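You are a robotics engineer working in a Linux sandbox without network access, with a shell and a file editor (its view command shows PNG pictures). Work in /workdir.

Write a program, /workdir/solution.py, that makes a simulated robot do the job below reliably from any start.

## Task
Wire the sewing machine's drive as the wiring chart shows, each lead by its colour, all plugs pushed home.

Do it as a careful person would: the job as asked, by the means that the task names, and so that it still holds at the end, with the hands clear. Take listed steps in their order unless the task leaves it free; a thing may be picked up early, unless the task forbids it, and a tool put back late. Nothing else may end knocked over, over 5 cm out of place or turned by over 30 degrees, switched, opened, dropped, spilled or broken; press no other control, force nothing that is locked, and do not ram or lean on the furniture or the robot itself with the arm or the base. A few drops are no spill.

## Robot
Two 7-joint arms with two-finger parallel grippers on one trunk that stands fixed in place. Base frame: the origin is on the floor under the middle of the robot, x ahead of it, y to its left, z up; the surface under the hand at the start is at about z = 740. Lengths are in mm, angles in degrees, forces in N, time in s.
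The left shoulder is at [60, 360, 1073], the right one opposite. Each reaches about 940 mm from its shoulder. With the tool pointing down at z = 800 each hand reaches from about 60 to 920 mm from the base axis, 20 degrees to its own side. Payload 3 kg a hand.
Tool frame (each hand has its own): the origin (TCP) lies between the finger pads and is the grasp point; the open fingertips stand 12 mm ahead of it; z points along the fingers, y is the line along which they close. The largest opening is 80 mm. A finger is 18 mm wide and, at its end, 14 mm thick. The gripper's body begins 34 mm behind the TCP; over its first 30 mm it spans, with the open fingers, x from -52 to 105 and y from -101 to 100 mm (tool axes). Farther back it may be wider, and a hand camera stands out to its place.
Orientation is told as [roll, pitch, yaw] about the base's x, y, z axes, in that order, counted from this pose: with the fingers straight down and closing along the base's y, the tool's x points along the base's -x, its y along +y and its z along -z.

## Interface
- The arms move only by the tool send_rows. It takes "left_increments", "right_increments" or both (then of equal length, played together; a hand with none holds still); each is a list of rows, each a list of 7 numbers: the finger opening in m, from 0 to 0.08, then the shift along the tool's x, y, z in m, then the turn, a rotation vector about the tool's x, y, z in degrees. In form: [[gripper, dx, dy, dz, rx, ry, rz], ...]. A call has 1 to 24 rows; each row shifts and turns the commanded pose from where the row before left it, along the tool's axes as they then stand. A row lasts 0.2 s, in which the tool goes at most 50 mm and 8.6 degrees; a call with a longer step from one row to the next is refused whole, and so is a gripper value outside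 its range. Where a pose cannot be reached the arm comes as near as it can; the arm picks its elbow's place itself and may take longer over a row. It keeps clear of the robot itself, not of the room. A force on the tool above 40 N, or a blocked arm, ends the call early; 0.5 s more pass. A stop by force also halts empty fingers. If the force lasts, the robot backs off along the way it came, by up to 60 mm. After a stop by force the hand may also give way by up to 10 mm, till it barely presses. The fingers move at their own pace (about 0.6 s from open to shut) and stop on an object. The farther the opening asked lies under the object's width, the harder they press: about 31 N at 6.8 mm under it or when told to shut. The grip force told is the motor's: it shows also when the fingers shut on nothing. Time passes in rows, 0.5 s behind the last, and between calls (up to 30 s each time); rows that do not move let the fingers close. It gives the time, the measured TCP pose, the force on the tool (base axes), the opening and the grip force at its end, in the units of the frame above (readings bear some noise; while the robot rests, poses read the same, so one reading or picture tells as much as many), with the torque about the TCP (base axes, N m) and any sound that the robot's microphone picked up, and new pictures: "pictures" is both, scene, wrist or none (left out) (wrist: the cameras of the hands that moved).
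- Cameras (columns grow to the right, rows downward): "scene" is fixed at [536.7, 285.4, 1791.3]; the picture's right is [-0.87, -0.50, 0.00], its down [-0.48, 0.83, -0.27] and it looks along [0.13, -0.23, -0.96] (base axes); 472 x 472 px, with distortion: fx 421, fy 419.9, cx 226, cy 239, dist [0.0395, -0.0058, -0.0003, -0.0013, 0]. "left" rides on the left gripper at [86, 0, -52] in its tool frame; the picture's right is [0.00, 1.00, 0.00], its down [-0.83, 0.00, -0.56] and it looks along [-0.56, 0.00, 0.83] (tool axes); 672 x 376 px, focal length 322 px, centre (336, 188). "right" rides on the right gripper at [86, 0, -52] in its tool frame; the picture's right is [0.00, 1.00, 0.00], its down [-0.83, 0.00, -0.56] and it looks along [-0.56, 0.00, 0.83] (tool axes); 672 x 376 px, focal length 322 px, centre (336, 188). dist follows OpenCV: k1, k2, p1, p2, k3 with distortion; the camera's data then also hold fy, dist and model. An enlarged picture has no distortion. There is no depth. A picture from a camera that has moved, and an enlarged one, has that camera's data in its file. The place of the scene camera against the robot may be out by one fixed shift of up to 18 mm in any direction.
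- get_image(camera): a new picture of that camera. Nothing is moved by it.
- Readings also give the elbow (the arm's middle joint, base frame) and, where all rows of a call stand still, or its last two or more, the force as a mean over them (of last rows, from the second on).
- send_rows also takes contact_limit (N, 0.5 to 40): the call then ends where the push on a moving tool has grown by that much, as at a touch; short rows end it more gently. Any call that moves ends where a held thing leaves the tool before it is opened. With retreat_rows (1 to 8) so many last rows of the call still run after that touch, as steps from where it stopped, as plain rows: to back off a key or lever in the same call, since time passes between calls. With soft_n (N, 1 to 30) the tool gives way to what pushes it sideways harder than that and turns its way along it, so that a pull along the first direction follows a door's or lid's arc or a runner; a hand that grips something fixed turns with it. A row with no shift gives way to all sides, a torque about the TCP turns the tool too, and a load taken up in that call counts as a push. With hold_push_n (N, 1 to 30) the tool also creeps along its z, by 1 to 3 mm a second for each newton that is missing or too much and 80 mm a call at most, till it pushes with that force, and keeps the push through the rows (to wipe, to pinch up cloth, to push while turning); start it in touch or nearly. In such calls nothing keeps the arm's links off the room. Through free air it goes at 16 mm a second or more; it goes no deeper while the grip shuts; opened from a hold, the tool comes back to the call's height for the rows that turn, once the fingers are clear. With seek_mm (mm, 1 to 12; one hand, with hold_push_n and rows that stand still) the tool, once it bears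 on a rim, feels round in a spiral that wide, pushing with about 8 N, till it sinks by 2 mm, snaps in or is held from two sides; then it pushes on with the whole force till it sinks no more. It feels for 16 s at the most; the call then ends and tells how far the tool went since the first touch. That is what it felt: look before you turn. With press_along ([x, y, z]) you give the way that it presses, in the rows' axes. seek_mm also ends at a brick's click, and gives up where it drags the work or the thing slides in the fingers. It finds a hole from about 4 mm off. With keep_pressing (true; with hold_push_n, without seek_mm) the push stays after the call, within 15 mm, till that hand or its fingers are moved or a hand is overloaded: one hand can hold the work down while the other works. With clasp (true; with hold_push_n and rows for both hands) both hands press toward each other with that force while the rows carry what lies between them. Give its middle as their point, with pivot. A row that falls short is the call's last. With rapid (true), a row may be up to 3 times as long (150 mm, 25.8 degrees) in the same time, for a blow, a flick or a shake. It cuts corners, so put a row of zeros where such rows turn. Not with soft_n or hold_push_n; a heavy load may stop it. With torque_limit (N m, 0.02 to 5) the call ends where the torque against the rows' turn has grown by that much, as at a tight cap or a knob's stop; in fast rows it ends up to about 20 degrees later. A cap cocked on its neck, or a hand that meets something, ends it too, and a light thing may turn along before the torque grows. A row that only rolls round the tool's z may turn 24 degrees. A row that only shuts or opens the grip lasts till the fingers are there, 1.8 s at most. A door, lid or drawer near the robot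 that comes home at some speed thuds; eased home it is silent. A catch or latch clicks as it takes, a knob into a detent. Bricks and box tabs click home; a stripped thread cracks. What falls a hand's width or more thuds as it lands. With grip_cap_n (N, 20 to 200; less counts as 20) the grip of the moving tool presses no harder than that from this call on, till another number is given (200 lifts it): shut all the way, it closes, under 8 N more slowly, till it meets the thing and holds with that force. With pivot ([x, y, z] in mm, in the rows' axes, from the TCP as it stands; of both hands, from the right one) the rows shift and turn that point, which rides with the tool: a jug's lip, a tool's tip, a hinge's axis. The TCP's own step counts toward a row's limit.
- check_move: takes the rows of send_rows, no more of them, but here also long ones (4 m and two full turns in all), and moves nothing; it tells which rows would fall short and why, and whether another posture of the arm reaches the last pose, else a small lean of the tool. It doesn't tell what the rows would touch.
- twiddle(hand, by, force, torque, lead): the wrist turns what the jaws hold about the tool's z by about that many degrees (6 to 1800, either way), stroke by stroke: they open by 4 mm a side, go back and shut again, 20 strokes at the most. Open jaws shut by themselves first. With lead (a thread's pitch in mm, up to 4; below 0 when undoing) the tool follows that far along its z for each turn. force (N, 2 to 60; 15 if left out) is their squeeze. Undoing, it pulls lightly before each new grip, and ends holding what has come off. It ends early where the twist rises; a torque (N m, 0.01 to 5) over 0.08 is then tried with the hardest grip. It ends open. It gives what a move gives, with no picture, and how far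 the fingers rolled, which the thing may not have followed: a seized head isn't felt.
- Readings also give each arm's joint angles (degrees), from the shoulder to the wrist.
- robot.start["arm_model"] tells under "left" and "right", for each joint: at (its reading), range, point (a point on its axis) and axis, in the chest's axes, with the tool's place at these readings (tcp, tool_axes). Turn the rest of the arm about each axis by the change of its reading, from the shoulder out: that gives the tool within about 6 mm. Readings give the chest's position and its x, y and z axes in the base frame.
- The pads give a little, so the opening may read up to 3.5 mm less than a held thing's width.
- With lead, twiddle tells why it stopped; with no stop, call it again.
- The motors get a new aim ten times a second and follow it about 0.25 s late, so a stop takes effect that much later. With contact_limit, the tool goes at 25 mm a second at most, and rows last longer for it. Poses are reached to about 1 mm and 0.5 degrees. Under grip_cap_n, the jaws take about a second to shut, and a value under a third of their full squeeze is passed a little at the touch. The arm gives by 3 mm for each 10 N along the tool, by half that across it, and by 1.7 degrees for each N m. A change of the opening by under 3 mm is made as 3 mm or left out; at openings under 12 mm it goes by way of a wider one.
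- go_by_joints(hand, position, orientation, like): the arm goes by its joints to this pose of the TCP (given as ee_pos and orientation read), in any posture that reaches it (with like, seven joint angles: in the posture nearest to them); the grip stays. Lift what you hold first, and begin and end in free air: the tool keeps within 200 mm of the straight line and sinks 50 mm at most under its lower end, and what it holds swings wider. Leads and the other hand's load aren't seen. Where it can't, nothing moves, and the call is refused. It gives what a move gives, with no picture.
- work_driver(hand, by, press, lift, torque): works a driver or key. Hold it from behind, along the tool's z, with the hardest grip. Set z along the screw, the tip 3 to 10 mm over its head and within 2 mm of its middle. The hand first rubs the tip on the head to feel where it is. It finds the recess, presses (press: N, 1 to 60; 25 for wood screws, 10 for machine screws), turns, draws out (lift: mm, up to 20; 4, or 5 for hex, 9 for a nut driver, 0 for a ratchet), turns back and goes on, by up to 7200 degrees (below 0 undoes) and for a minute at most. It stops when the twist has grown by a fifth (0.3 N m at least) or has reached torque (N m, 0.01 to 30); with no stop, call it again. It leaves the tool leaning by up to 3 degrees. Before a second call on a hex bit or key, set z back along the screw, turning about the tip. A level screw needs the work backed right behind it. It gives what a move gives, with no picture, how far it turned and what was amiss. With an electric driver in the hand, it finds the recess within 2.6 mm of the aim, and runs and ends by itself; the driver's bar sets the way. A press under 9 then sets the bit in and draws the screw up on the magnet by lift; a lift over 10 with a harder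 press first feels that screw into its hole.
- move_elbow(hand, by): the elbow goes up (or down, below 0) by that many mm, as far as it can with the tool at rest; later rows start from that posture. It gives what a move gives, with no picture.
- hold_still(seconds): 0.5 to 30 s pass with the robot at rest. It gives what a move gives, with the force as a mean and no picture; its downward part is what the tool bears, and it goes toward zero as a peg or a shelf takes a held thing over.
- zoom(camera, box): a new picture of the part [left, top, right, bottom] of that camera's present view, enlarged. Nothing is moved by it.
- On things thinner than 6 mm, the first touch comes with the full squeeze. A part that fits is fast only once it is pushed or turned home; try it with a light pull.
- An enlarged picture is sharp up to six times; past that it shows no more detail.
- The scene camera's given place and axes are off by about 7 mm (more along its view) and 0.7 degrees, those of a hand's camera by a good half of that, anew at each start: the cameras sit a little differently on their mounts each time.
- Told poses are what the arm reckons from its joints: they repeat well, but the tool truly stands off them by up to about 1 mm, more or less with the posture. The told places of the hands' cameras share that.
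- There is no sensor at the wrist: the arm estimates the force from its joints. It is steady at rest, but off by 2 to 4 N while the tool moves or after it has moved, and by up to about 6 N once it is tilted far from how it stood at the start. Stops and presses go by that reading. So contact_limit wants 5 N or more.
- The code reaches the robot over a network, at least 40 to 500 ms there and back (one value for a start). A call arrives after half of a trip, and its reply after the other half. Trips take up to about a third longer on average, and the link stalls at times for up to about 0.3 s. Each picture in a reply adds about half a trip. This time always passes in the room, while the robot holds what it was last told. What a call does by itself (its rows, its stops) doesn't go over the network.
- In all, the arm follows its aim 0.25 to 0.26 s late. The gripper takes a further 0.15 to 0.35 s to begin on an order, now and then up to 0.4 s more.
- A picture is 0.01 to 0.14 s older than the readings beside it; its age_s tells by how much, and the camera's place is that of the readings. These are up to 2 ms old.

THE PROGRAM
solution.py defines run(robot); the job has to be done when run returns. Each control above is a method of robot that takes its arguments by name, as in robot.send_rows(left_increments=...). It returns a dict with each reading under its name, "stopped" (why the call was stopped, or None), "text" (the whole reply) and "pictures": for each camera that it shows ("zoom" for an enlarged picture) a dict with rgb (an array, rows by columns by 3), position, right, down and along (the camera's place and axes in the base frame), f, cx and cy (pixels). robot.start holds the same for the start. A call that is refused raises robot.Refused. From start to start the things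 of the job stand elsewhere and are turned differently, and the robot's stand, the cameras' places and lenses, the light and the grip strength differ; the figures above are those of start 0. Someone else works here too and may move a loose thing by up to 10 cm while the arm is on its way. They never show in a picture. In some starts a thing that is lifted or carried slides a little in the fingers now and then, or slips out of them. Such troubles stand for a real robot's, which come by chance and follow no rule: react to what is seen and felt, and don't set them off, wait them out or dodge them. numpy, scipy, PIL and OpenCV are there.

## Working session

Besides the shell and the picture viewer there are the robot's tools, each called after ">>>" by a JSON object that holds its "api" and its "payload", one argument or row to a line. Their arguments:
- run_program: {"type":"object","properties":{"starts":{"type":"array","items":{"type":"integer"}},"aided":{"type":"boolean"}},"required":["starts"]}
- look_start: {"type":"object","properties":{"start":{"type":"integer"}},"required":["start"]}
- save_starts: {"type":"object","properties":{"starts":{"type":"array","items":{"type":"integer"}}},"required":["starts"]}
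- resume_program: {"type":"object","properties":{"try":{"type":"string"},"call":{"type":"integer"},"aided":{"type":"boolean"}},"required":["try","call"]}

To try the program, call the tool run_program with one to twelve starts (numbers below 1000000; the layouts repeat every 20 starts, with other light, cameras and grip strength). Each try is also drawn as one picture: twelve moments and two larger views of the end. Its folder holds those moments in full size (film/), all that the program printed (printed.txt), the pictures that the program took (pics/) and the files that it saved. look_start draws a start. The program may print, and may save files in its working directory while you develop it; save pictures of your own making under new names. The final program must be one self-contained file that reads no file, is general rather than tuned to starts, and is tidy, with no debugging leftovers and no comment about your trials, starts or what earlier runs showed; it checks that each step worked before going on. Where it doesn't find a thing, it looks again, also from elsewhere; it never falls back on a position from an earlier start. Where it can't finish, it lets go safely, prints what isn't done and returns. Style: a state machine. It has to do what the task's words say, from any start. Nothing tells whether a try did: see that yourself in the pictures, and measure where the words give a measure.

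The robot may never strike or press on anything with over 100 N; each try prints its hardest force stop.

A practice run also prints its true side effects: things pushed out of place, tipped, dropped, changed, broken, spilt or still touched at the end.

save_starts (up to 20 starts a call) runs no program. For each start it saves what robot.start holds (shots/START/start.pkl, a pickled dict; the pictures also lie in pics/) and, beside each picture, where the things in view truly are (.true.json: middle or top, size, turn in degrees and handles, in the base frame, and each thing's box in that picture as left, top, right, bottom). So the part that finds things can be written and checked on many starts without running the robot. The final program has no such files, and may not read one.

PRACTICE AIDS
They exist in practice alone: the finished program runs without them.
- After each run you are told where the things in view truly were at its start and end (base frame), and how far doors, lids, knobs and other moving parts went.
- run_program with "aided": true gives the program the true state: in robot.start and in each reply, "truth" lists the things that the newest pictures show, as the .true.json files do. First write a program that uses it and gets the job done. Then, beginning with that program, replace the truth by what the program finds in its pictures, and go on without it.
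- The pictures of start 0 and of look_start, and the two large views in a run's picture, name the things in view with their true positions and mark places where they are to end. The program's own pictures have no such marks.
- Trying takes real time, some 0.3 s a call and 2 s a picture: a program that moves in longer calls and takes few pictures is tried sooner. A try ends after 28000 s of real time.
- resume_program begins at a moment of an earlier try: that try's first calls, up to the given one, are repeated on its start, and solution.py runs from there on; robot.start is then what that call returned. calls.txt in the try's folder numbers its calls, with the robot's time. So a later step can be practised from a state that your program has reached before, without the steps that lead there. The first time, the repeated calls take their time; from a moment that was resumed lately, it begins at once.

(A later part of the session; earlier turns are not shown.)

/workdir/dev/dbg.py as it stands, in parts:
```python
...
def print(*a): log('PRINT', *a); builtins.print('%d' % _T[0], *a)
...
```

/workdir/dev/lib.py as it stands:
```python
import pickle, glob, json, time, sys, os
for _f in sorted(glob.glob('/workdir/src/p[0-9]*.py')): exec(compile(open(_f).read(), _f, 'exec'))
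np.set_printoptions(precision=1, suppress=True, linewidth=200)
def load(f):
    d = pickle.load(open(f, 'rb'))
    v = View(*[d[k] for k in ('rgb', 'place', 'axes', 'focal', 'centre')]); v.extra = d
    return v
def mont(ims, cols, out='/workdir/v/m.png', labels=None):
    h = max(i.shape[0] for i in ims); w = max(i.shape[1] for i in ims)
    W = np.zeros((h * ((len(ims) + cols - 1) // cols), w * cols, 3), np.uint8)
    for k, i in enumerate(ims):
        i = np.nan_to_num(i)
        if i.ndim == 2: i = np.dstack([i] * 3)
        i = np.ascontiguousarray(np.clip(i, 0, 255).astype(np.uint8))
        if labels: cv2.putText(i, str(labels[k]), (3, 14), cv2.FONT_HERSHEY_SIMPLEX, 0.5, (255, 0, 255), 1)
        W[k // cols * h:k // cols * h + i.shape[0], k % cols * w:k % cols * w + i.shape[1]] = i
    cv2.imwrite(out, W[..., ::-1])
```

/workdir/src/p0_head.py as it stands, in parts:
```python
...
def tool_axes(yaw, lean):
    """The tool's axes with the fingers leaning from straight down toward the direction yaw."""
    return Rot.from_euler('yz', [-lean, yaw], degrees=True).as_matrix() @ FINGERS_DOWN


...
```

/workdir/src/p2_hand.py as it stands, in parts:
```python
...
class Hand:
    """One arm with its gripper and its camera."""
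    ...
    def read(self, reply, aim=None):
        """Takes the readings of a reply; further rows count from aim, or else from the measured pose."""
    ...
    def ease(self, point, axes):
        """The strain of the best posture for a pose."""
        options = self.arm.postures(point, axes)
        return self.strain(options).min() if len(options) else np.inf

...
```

View /workdir/v/m.png

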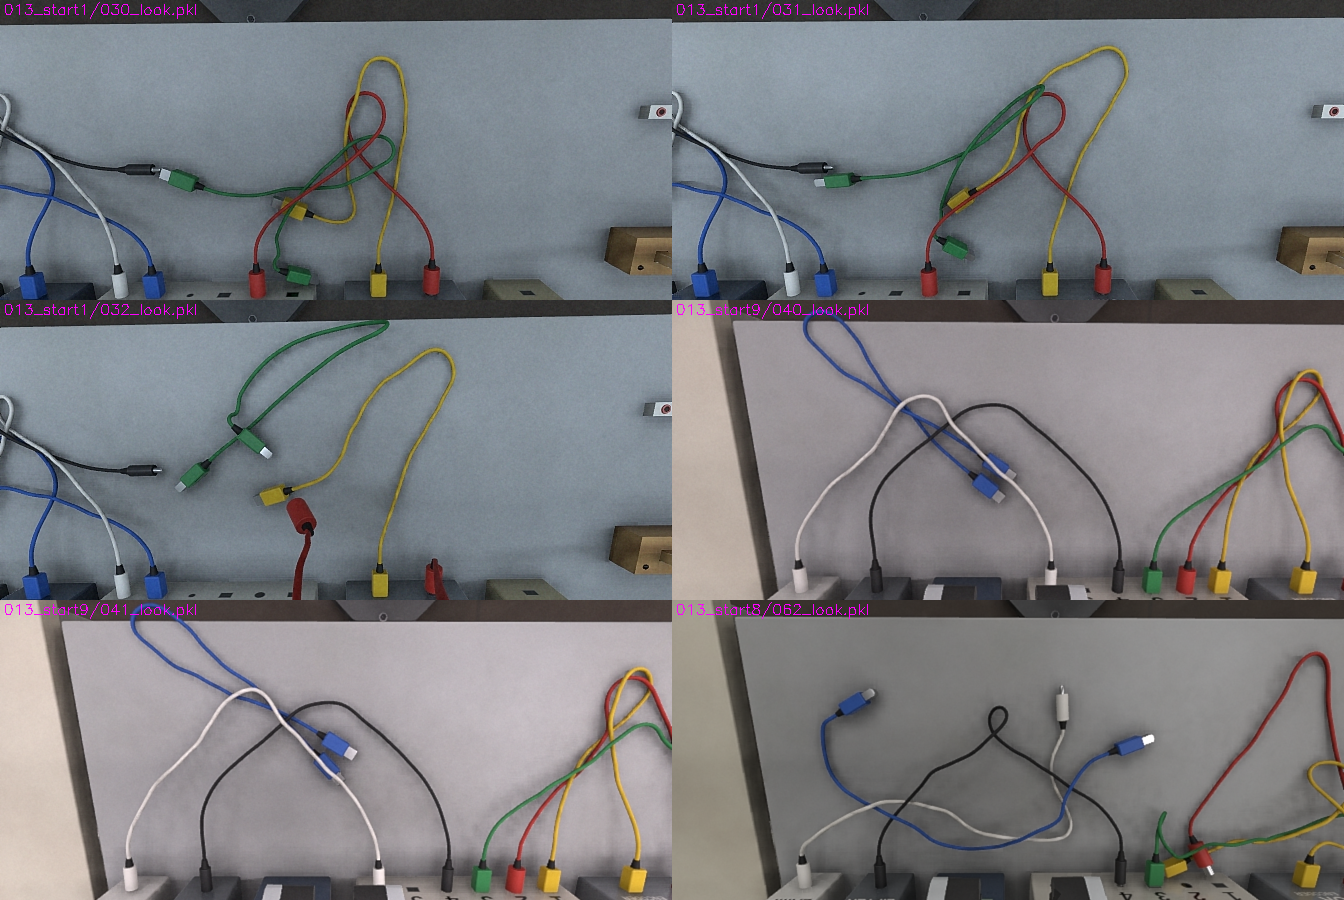

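```bash
cd /workdir && for k in 1 7 9 5; do awk '/STATE push_from_behind/{p=1} /STATE (withdraw|recover)/{p=0} p' runs/013_start$k/log.txt | grep -E "STATE|limit': 30" | sed -E 's/J \[[^]]*\]//; s/ +/ /g; s/the force on the tool changed.*/LIM/' | grep -v STATE | cut -c1-170; echo; done; awk '/STATE push_from_behind/{p=1} /STATE (look|change|recover)/{p=0} p' runs/013_start9/log.txt | sed -E 's/J \[[^]]*\]//; s/ +/ /g' | cut -c1-170
python - <<'EOF'
exec(open('dev/lib.py').read())
st=pickle.load(open('shots/3/start.pkl','rb'))
class R: start=st
for name,s in (('left',1),('right',-1)):
  h=Hand(R,name)
  for lean in (30,26,20):
    print(name,lean)
    for x,y in ((400,100),(450,100),(500,100),(560,100),(450,250),(500,250),(450,380),(500,380),(450,0)):
        print('  ',x,y*s,' '.join('%5.1f'%min(99,h.ease(np.array([x,y*s,756.]),tool_axes(yaw*s,lean))) for yaw in (-180,-135,-105,-90,-75,-60,-45,-30,-15,0,30,60,90,135)))
  break
EOF
```

```text
 208.9 c101 send r {'contact_limit': 30} [651.4, -195.7, 779.7] [-0.2, -30.2, -0.1] F [-7.2, -0.7, 5.1] w 9.3 1.6 stopped in row 19 (right): LIM
 332.8 c168 send r {'contact_limit': 30} [663.7, -284.4, 778.8] [-0.1, -30.2, -0.3] F [-5.0, 2.4, 3.6] w 8.4 0.0 
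 504.5 c251 send l {'contact_limit': 30} [649.1, 354.6, 779.7] [0.2, -30.4, -0.1] F [-6.7, -0.5, 4.4] w 8.4 2.0 stopped in row 15 (left): LIM
 772.9 c391 send l {'contact_limit': 30} [652.1, 158.1, 778.2] [0.4, -30.1, -0.5] F [-3.9, -0.2, 2.4] w 9.3 1.2 heard: snap|stopped in row 18 (left): LIM

 109.0 c62 send l {'contact_limit': 30} [648.2, 195.1, 778.1] [-0.3, -29.5, -0.1] F [-5.5, 1.7, 3.3] w 8.8 3.1 stopped in row 17 (left): LIM
1643.2 c1033 send r {'contact_limit': 30} [653.2, -18.6, 776.4] [-0.2, -29.4, 0.3] F [-7.3, 0.3, -1.1] w 8.8 0.4 heard: snap|stopped in row 20 (right): LIM

 902.2 c554 send r {'contact_limit': 30} [648.8, -58.5, 777.5] [0.3, -30.1, 0.2] F [-3.6, -0.7, 0.2] w 8.6 3.6 stopped in row 17 (right): LIM


 895.4 c551 STATE push_from_behind right
 897.0 c552 send r {'contact_limit': 10} [640.1, -58.8, 778.1] [0.3, -30.3, -0.1] F [0.7, -0.3, -0.5] w 22.0 0.2 
 898.1 c553 send r [640.6, -58.6, 778.3] [0.3, -30.4, -0.1] F [1.2, -1.0, -0.6] w 8.0 0.1 
 902.2 c554 send r {'contact_limit': 30} [648.8, -58.5, 777.5] [0.3, -30.1, 0.2] F [-3.6, -0.7, 0.2] w 8.6 3.6 stopped in row 17 (right): the force on the tool changed by
 903.2 c555 send r [639.6, -58.5, 778.2] [0.2, -30.5, -0.1] F [1.3, 0.5, -0.2] w 8.0 0.1 stopped in row 4 (right): the held thing left the tool
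 904.4 c556 send r [639.8, -58.7, 778.2] [0.2, -30.5, -0.1] F [0.9, 0.5, 0.0] w 20.0 0.1 
 904.4 c556 STATE withdraw right
 906.3 c557 send r {'contact_limit': 10} [634.0, -58.9, 807.9] [0.2, -30.6, -0.1] F [0.0, 0.4, -3.0] w 20.0 0.1 
 907.5 c558 send r [608.3, -58.9, 837.5] [0.2, -30.5, -0.1] F [1.2, -0.3, -0.1] w 20.0 0.0 
left 30
   400 100   0.0   0.0   0.0   0.0   0.4   1.1   1.2   1.2   1.3   1.1   0.8   0.8   0.4   0.0
   450 100   0.0   0.0   0.0   0.0   0.1   0.8   1.2   1.2   1.3   0.8   0.8   1.0   0.5   0.0
   500 100   0.0   0.0   0.0   0.0   0.0   0.2   1.0   1.1   0.9   0.5   0.7   0.9   0.5   0.0
   560 100   0.0   0.0   0.0   0.0   0.0   0.0   0.1   0.3   0.2   0.2   0.5   0.7   0.8   0.1
   450 250   0.0   0.0   0.0   0.0   0.0   0.3   1.1   1.2   1.2   1.4   0.6   0.4   0.6   0.2
   500 250   0.0   0.0   0.0   0.0   0.0   0.1   0.6   1.1   1.2   1.3   0.3   0.3   0.7   0.2
   450 380   0.0   0.0   0.0   0.0   0.0   0.1   0.2   1.1   1.2   1.3   1.2   0.1   0.2   0.3
   500 380   0.0   0.0   0.0   0.0   0.0   0.0   0.1   0.7   1.1   1.2   1.2   0.0   0.1   0.4
   450 0   0.0   0.0   0.0   0.0   0.1   0.4   1.0   0.7   0.7   1.0   1.0   1.1   0.4   0.0
left 26
   400 100   0.0   0.0   0.0   0.0   0.2   1.1   1.1   1.1   1.3   0.6   0.5   0.7   0.4   0.0
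   450 100   0.0   0.0   0.0   0.0   0.0   0.3   1.0   1.1   0.6   0.3   0.5   0.7   0.5   0.0
   500 100   0.0   0.0   0.0   0.0   0.0   0.1   0.2   0.4   0.2   0.2   0.4   0.6   0.5   0.0
   560 100   0.0   0.0   0.0   0.0   0.0   0.0   0.0   0.1   0.1   0.0   0.3   0.4   0.8   0.1
   450 250   0.0   0.0   0.0   0.0   0.0   0.2   1.0   1.1   1.1   1.2   0.2   0.1   0.6   0.2
   500 250   0.0   0.0   0.0   0.0   0.0   0.0   0.2   1.1   1.1   1.1   0.1   0.1   0.5   0.2
   450 380   0.0   0.0   0.0   0.0   0.0   0.1   0.2   1.0   1.1   1.2   1.2   0.1   0.1   0.3
   500 380   0.0   0.0   0.0   0.0   0.0   0.0   0.0   0.3   1.1   1.1   0.5   0.0   0.1   0.4
   450 0   0.0   0.0   0.0   0.0   0.0   0.1   0.2   0.2   0.4   0.6   0.7   1.2   0.4   0.0
left 20
   400 100   0.0   0.0   0.0   0.0   0.1   0.2   0.4   0.4   0.2   0.1   0.2   0.4   0.4   0.0
   450 100   0.0   0.0   0.0   0.0   0.0   0.0   0.1   0.1   0.1   0.0   0.1   0.3   0.5   0.0
   500 100   0.0   0.0   0.0   0.0   0.0   0.0   0.0   0.0   0.0   0.0   0.1   0.2   0.6   0.1
   560 100   0.0   0.0   0.0   0.0   0.0   0.0   0.0   0.0   0.0   0.0   0.1   0.1   0.8   0.1
   450 250   0.0   0.0   0.0   0.0   0.0   0.1   0.2   0.6   0.9   0.6   0.1   0.0   0.3   0.2
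   500 250   0.0   0.0   0.0   0.0   0.0   0.0   0.1   0.1   0.2   0.1   0.0   0.0   0.2   0.2
   450 380   0.0   0.0   0.0   0.0   0.0   0.1   0.1   0.3   0.9   1.0   0.5   0.1   0.1   0.4
   500 380   0.0   0.0   0.0   0.0   0.0   0.0   0.0   0.1   0.2   0.3   0.1   0.0   0.0   0.4
   450 0   0.0   0.0   0.0   0.0   0.0   0.0   0.0   0.0   0.1   0.3   0.3   0.8   0.4   0.0
```

```bash
cd /workdir; ls; wc -l src/*.py dev/*.py; cat b.sh; cat src/p0_head.py src/p1_arm.py src/p2_hand.py
```

```text
__pycache__
b.sh
dev
pics
runs
shots
solution.py
src
start0
v
   57 src/p0_head.py
   69 src/p1_arm.py
  185 src/p2_hand.py
  132 src/p3_sockets.py
  161 src/p4_plugs.py
  177 src/p5_plan.py
  279 src/p6_job.py
   67 dev/arm.py
   80 dev/base.py
   58 dev/dbg.py
   22 dev/e1.py
   24 dev/e2.py
   36 dev/e3.py
   25 dev/e4.py
   45 dev/e5.py
   36 dev/e6.py
   15 dev/e7.py
   23 dev/geo.py
   38 dev/kin.py
   17 dev/lib.py
   11 dev/mont.py
   13 dev/r1.py
   18 dev/r2.py
    7 dev/show.py
    8 dev/t_arm.py
   35 dev/t_ba.py
   19 dev/t_hov.py
    8 dev/t_maps.py
   15 dev/t_pad.py
   15 dev/t_pad2.py
   12 dev/t_pad3.py
   18 dev/t_plan.py
   34 dev/t_plug.py
   17 dev/t_post.py
   18 dev/t_route.py
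   10 dev/t_sock.py
   11 dev/t_surv.py
 1815 total
#!/bin/bash
cd /workdir
if [ "$1" = final ]; then cat src/p[0-9]*.py > solution.py; else cat src/p[0-9]*.py dev/dbg.py > solution.py; for x in "$@"; do echo "$x" >> solution.py; done; fi
python -m py_compile solution.py && wc -l solution.py
"""Wires the sewing machine's drive: every lead from the control unit to the unit that the chart names.

Lengths are in mm, angles in degrees and forces in N, in the base frame unless told otherwise.
"""
import itertools
import math
from collections import Counter
from dataclasses import dataclass, replace

import cv2
import numpy as np
from scipy.ndimage import percentile_filter
from scipy.optimize import least_squares
from scipy.spatial.transform import Rotation as Rot

# The wiring chart: each lead's colour, its kind of plug, and its sockets on the control unit and on the other unit.
CHART = {
    'yellow': ('flat', '1', 'encoder'),
    'red': ('thick', '2', 'power'),
    'green': ('flat', '3', 'treadle'),
    'black': ('thin', '4', 'lifter'),
    'blue': ('flat', '5', 'panel'),
    'white': ('thin', '6', 'lamp'),
}
SOCKET_KINDS = {name: kind for kind, *names in CHART.values() for name in names}
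# The other units' sockets from the control unit outward, to its left (1) and to its right (-1).
UNIT_SOCKETS = {1: ('encoder', 'power', 'treadle'), -1: ('panel', 'lifter', 'lamp')}

TABLE = 740.0
TABLE_BOX = (np.array([-1e4, -1e4, 0]), np.array([1e4, 1e4, TABLE]))
SOCKET_HEIGHT = 34.0
X, Y, Z = np.eye(3)
FINGERS_DOWN = np.diag([-1.0, 1.0, -1.0])
CAMERA_IN_TOOL = np.array([86.0, 0.0, -52.0])


class Trouble(Exception):
    """A step could not be done."""


def tool_axes(yaw, lean):
    """The tool's axes with the fingers leaning from straight down toward the direction yaw."""
    return Rot.from_euler('yz', [-lean, yaw], degrees=True).as_matrix() @ FINGERS_DOWN


def heading(yaw):
    return np.array([math.cos(math.radians(yaw)), math.sin(math.radians(yaw)), 0.0])


def wrap(angle):
    return (angle + 180) % 360 - 180


def grid(*ranges):
    return np.array(list(itertools.product(*ranges)), float)


def turn(axis, angle):
    """Rotation matrices about one axis, for an array of angles in radians."""
    return Rot.from_rotvec(np.multiply.outer(np.atleast_1d(angle), axis)).as_matrix()


def angle_about(axis, a, b):
    """The turn about the axis that brings a round to b."""
    return np.arctan2(np.cross(a, b) @ axis, np.sum(a * b, -1) - (a @ axis) * (b @ axis))


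def two_turns(w1, w2, a, b, sign):
    """Angles (t1, t2) with turn(w1, t1) @ turn(w2, t2) @ a = b, for axes at right angles."""
    c1, c2 = b @ w1, a @ w2
    with np.errstate(invalid='ignore'):
        c3 = sign * np.sqrt(np.sum(a * a, -1) - c1 ** 2 - c2 ** 2)
    mid = c1[:, None] * w1 + c2[:, None] * w2 + c3[:, None] * np.cross(w1, w2)
    return angle_about(w1, mid, b), angle_about(w2, a, mid)


class Arm:
    """Kinematics of one arm, from the model that the robot tells."""

    def __init__(self, start, hand):
        model, chest = start['arm_model'][hand], np.array(start['chest position'])
        self.at, self.range = np.array(model['at']), np.array(model['range'])
        self.point, self.tcp = np.array(model['point']) + chest, np.array(model['tcp']) + chest
        self.axis = np.array(model['axis'])
        self.axis /= np.linalg.norm(self.axis, axis=1)[:, None]
        self.tool = Rot.from_matrix(np.array(model['tool_axes']).T).as_matrix()

    def forward(self, q):
        """For postures q (n, 7): the TCPs, the tool axes and a point on every joint."""
        q = np.radians(np.atleast_2d(q) - self.at)
        R, t, joints = np.tile(np.eye(3), (len(q), 1, 1)), np.zeros((len(q), 3)), []
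        for point, axis, angle in zip(self.point, self.axis, q.T):
            joints.append(R @ point + t)
            R = R @ turn(axis, angle)
            t = joints[-1] - R @ point
        return R @ self.tcp + t, R @ self.tool, np.stack(joints, 1)

    def postures(self, p, R):
        """A dense sample of the postures within the joint ranges that reach the pose."""
        w, shoulder, elbow, wrist = self.axis, self.point[0], self.point[3], self.point[4]
        t7 = np.radians(np.arange(*self.range[6], 2.0) - self.at[6])
        R7 = R @ self.tool.T
        R6 = R7 @ turn(w[6], -t7)
        reach = p + R7 @ (self.point[6] - self.tcp) + R6 @ (wrist - self.point[6]) - shoulder
        upper, fore = (v - w[3] * (v @ w[3]) for v in (shoulder - elbow, wrist - elbow))
        cos = (upper @ upper + fore @ fore - np.sum(reach ** 2, 1)) / (2 * np.linalg.norm(upper) * np.linalg.norm(fore))
        ok = np.abs(cos) < 1
        t7, R6, reach = t7[ok], R6[ok], reach[ok]
        if not ok.any():
            return np.zeros((0, 7))
        bend = angle_about(w[3], fore, upper)
        t4 = bend - np.sign(bend) * np.arccos(cos[ok])
        back = turn(w[3], -t4) @ (shoulder - elbow) + elbow - wrist
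        found = []
        for wrist_side in (1, -1):
            t5, t6 = np.nan_to_num(two_turns(w[4], w[5], -np.einsum('nji,nj->ni', R6, reach), back, wrist_side), nan=9.0)
            R3 = R6 @ (turn(w[3], t4) @ turn(w[4], t5) @ turn(w[5], t6)).transpose(0, 2, 1)
            for shoulder_side in (1, -1):
                t1, t2 = np.nan_to_num(two_turns(w[0], w[1], np.tile(w[2], (len(R3), 1)), R3 @ w[2], shoulder_side))
                t3 = angle_about(w[2], w[1], (turn(w[0], t1) @ turn(w[1], t2)).transpose(0, 2, 1) @ R3 @ w[1])
                found.append(np.degrees([t1, t2, t3, t4, t5, t6, t7]).T[t5 != 9.0] + self.at)
        middle = self.range.mean(1)
        q = (np.vstack(found) - middle + 180) % 360 - 180 + middle
        return q[np.all((q > self.range[:, 0]) & (q < self.range[:, 1]), 1)]


@dataclass
class View:
    """A picture with its camera; the columns of axes are the picture's right, down and along."""
    rgb: np.ndarray
    place: np.ndarray
    axes: np.ndarray
    focal: float
    centre: np.ndarray

    def project(self, points):
        local = (points - self.place) @ self.axes
        return self.centre + self.focal * local[..., :2] / np.maximum(local[..., 2:], 1.0)

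    def sample(self, image, points):
        """The image's values at a two-dimensional array of points; nan outside the picture."""
        return sample(image, self.project(points))

    def remounted(self, mount):
        """The same picture with its camera shifted and turned in its own axes."""
        return replace(self, place=self.place + self.axes @ mount[:3],
                       axes=self.axes @ Rot.from_rotvec(mount[3:], degrees=True).as_matrix())


def sample(image, pixels):
    return cv2.remap(image, pixels.astype(np.float32), None, cv2.INTER_LINEAR, borderValue=(np.nan,) * 4)


def hand_outline(opening):
    """Points on the hand's fingers, body, rear box and camera, in the tool's axes."""
    finger = np.vstack([grid([-9, 9], opening / 2 + np.array([0, 0.5, 1]) * thickness, [z])
                        for z, thickness in ((12, 15), (0, 17), (-12, 21), (-24, 26))])
    return np.vstack([
        finger, finger * [1, -1, 1],
        grid([-13, 0, 13], np.linspace(-101, 101, 13), [-34]),
        grid([-22, 22], np.linspace(-101, 101, 13), [-46]),
        grid([-32, 32], np.linspace(-101, 101, 5), [-100]),
        grid([-52], [-17, 17], [-45, -88]),
        grid([91], [-22, -11, 0, 11, 22], [-47]),
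        grid([108], [-22, -11, 0, 11, 22], [-70])])


def clearance(points, boxes):
    """How far points stand outside the nearest of some boxes, each given by two corners."""
    return np.min([np.maximum(low - points, points - high).max(-1) for low, high in boxes], 0)


class Hand:
    """One arm with its gripper and its camera."""

    def __init__(self, robot, name):
        self.robot, self.name = robot, name
        self.side = 1 if name == 'left' else -1
        self.arm = Arm(robot.start, name)
        self.opening = 80.0
        self.mount = np.zeros(6)
        self.bench = None
        self.read(robot.start)

    def read(self, reply, aim=None):
        """Takes the readings of a reply; further rows count from aim, or else from the measured pose."""
        self.tcp = np.array(reply[self.name + '_ee_pos'])
        self.axes = Rot.from_euler('xyz', reply[self.name + '_orientation'], degrees=True).as_matrix() @ FINGERS_DOWN
        self.joints = np.array(reply[self.name + '_joint angles'])
        self.width = reply[self.name + '_grip_width']
        self.snapped = 'snap' in reply['text'].partition('heard')[2].partition('\n')[0]
        miss = np.inf if aim is None or reply['stopped'] else np.linalg.norm(aim[0] - self.tcp)
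        self.aim = aim if miss < 14 else (self.tcp, self.axes)
        return miss < 2.5

    def send(self, rows, **options):
        return self.robot.send_rows(**{self.name + '_increments': np.asarray(rows, float).tolist()}, **options)

    def line(self, point, axes=None, step=30.0, **options):
        """Goes straight to a pose near by, and tells whether it got there."""
        start, first = self.aim
        axes = first if axes is None else axes
        spin = Rot.from_matrix(first.T @ axes).as_rotvec(degrees=True)
        count = min(24, math.ceil(max(np.linalg.norm(point - start) / step, np.linalg.norm(spin) / 6, 1)))
        on_the_way = first @ Rot.from_rotvec(np.outer(np.arange(count) / count, spin), degrees=True).as_matrix()
        rows = [[self.opening / 1000, *((point - start) @ now / count / 1000), *(spin / count)] for now in on_the_way]
        return self.read(self.send(rows, **options), (point, axes))

    def shift(self, by, **options):
        return self.line(self.aim[0] + by, **options)

    def grip(self, opening):
        self.opening = opening
        self.shift(np.zeros(3))

    def feel(self, point, axes=None, step=5.0):
        """Goes slowly to a pose near by where nothing should be in the way."""
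        if not self.line(point, axes, step, contact_limit=10):
            raise Trouble(f'the {self.name} hand met something at {np.round(self.tcp)}')

    def look(self, box=None):
        """A picture of the hand's camera, or the enlarged part of it."""
        if box is None:
            shot = self.robot.get_image(camera=self.name)['pictures'][self.name]
        else:
            shot = self.robot.zoom(camera=self.name, box=[int(edge) for edge in box])['pictures']['zoom']
        axes = Rot.from_matrix(np.array([shot['right'], shot['down'], shot['along']]).T).as_matrix()
        view = View(shot['rgb'], np.array(shot['position']), axes, shot['f'], np.array([shot['cx'], shot['cy']]))
        return view.remounted(self.mount)

    def strain(self, q):
        """How awkward postures are: near joint limits, with the elbow low or inward, or twisted."""
        margin = np.minimum(q - self.arm.range[:, 0], self.arm.range[:, 1] - q)
        elbow = self.arm.forward(q)[2][:, 3]
        return (np.sum(3 * np.exp(-margin / 4), 1) + (np.maximum(0, 1250 - elbow[:, 2]) / 120) ** 2
                + (np.maximum(0, 170 - self.side * elbow[:, 1]) / 80) ** 2
                + np.abs(q[:, 4]) / 120 + 5 * (np.abs(q[:, 2]) > 115))

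    def ease(self, point, axes):
        """The strain of the best posture for a pose."""
        options = self.arm.postures(point, axes)
        return self.strain(options).min() if len(options) else np.inf

    def route(self, first, last, slack, arch=0.0, depth=2):
        """Postures that lead on to the last one with the TCP within slack of a straight or arched way."""
        share = np.linspace(0, 1, 13)[:, None]
        tcp, axes, _ = self.arm.forward(first + share * (last - first))
        straight = tcp[0] + share * (tcp[-1] - tcp[0])
        if depth and (arch or np.linalg.norm(tcp - straight, axis=1).max() > slack):
            options = self.arm.postures(straight[6] + arch * (Z - X / 2), axes[6])
            if len(options):
                via = options[np.argmin(self.strain(options) + np.linalg.norm(options - (first + last) / 2, axis=1) / 15)]
                return self.route(first, via, slack, 0, depth - 1) + self.route(via, last, slack, 0, depth - 1)
        return [last]

    def is_clear(self, way, reach):
        """Whether the hand and the wrist stay clear on a way, and the TCP and the camera within reach of straight lines."""
        q = np.vstack([np.linspace(a, b, 20) for a, b in zip(way, way[1:])])
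        tcp, axes, joints = self.arm.forward(q)
        outline = tcp[:, None] + hand_outline(self.opening) @ axes.transpose(0, 2, 1)
        obstacles = self.bench.obstacles() if self.bench else [TABLE_BOX]
        room = np.minimum(clearance(outline, obstacles).min(1), clearance(joints[:, 3:], obstacles[:4]).min(1) - 70)
        ends = np.stack([tcp, tcp + axes @ CAMERA_IN_TOOL], 1)
        stray = np.linalg.norm(ends[:, None] - np.linspace(ends[0], ends[-1], 30), axis=3).min(1).max()
        low_enough = tcp[:, 2].min() > min(tcp[0, 2], tcp[-1, 2], TABLE + 100) - 12
        return room.min() > min(20, room[0] - 3, room[-1] - 3) and stray < reach and low_enough

    def ways(self, point, axes, slack):
        """Clear ways to a pose, as lists of postures, the best first."""
        goals = self.arm.postures(point, axes)
        if not len(goals):
            return
        cost = self.strain(goals) + np.linalg.norm(goals - self.joints, axis=1) / 200
        distinct = []
        for index in np.argsort(cost):
            if all(np.linalg.norm(goals[index] - goals[other]) > 40 for other in distinct):
                distinct.append(index)
        for index, arch in sorted(itertools.product(distinct[:6], (0, 40, 100)), key=lambda c: cost[c[0]] + c[1] / 80):
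            way = self.route(self.joints, goals[index], slack, arch)
            if self.is_clear([self.joints] + way, 2 * slack + 1.2 * arch):
                yield way

    def hop(self, point, axes, posture):
        angles = Rot.from_matrix(axes @ FINGERS_DOWN).as_euler('xyz', degrees=True)
        reply = self.robot.go_by_joints(hand=self.name, position=point.tolist(), orientation=angles.tolist(),
                                        like=posture.tolist())
        return self.read(reply, (point, axes))

    def travel(self, point, axes, slack=70.0):
        """Goes through free air to a pose, in a posture that leaves room to move on from there."""
        for attempt in range(4):
            way = next(itertools.islice(self.ways(point, axes, slack), attempt, None), None)
            if way is None:
                break
            tcps, frames, _ = self.arm.forward(np.array(way))
            tcps[-1], frames[-1] = point, axes
            try:
                if all(self.hop(*stage) for stage in zip(tcps, frames, way)):
                    return
            except self.robot.Refused:
                continue
        raise Trouble(f'the {self.name} hand has no free way to {np.round(point)}')

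    def aim_camera(self, place, yaw, lean):
        axes = tool_axes(yaw, lean)
        self.travel(place - axes @ CAMERA_IN_TOOL, axes)

    def park(self):
        self.travel(np.array([350.0, 480.0 * self.side, TABLE + 340]), FINGERS_DOWN)
```

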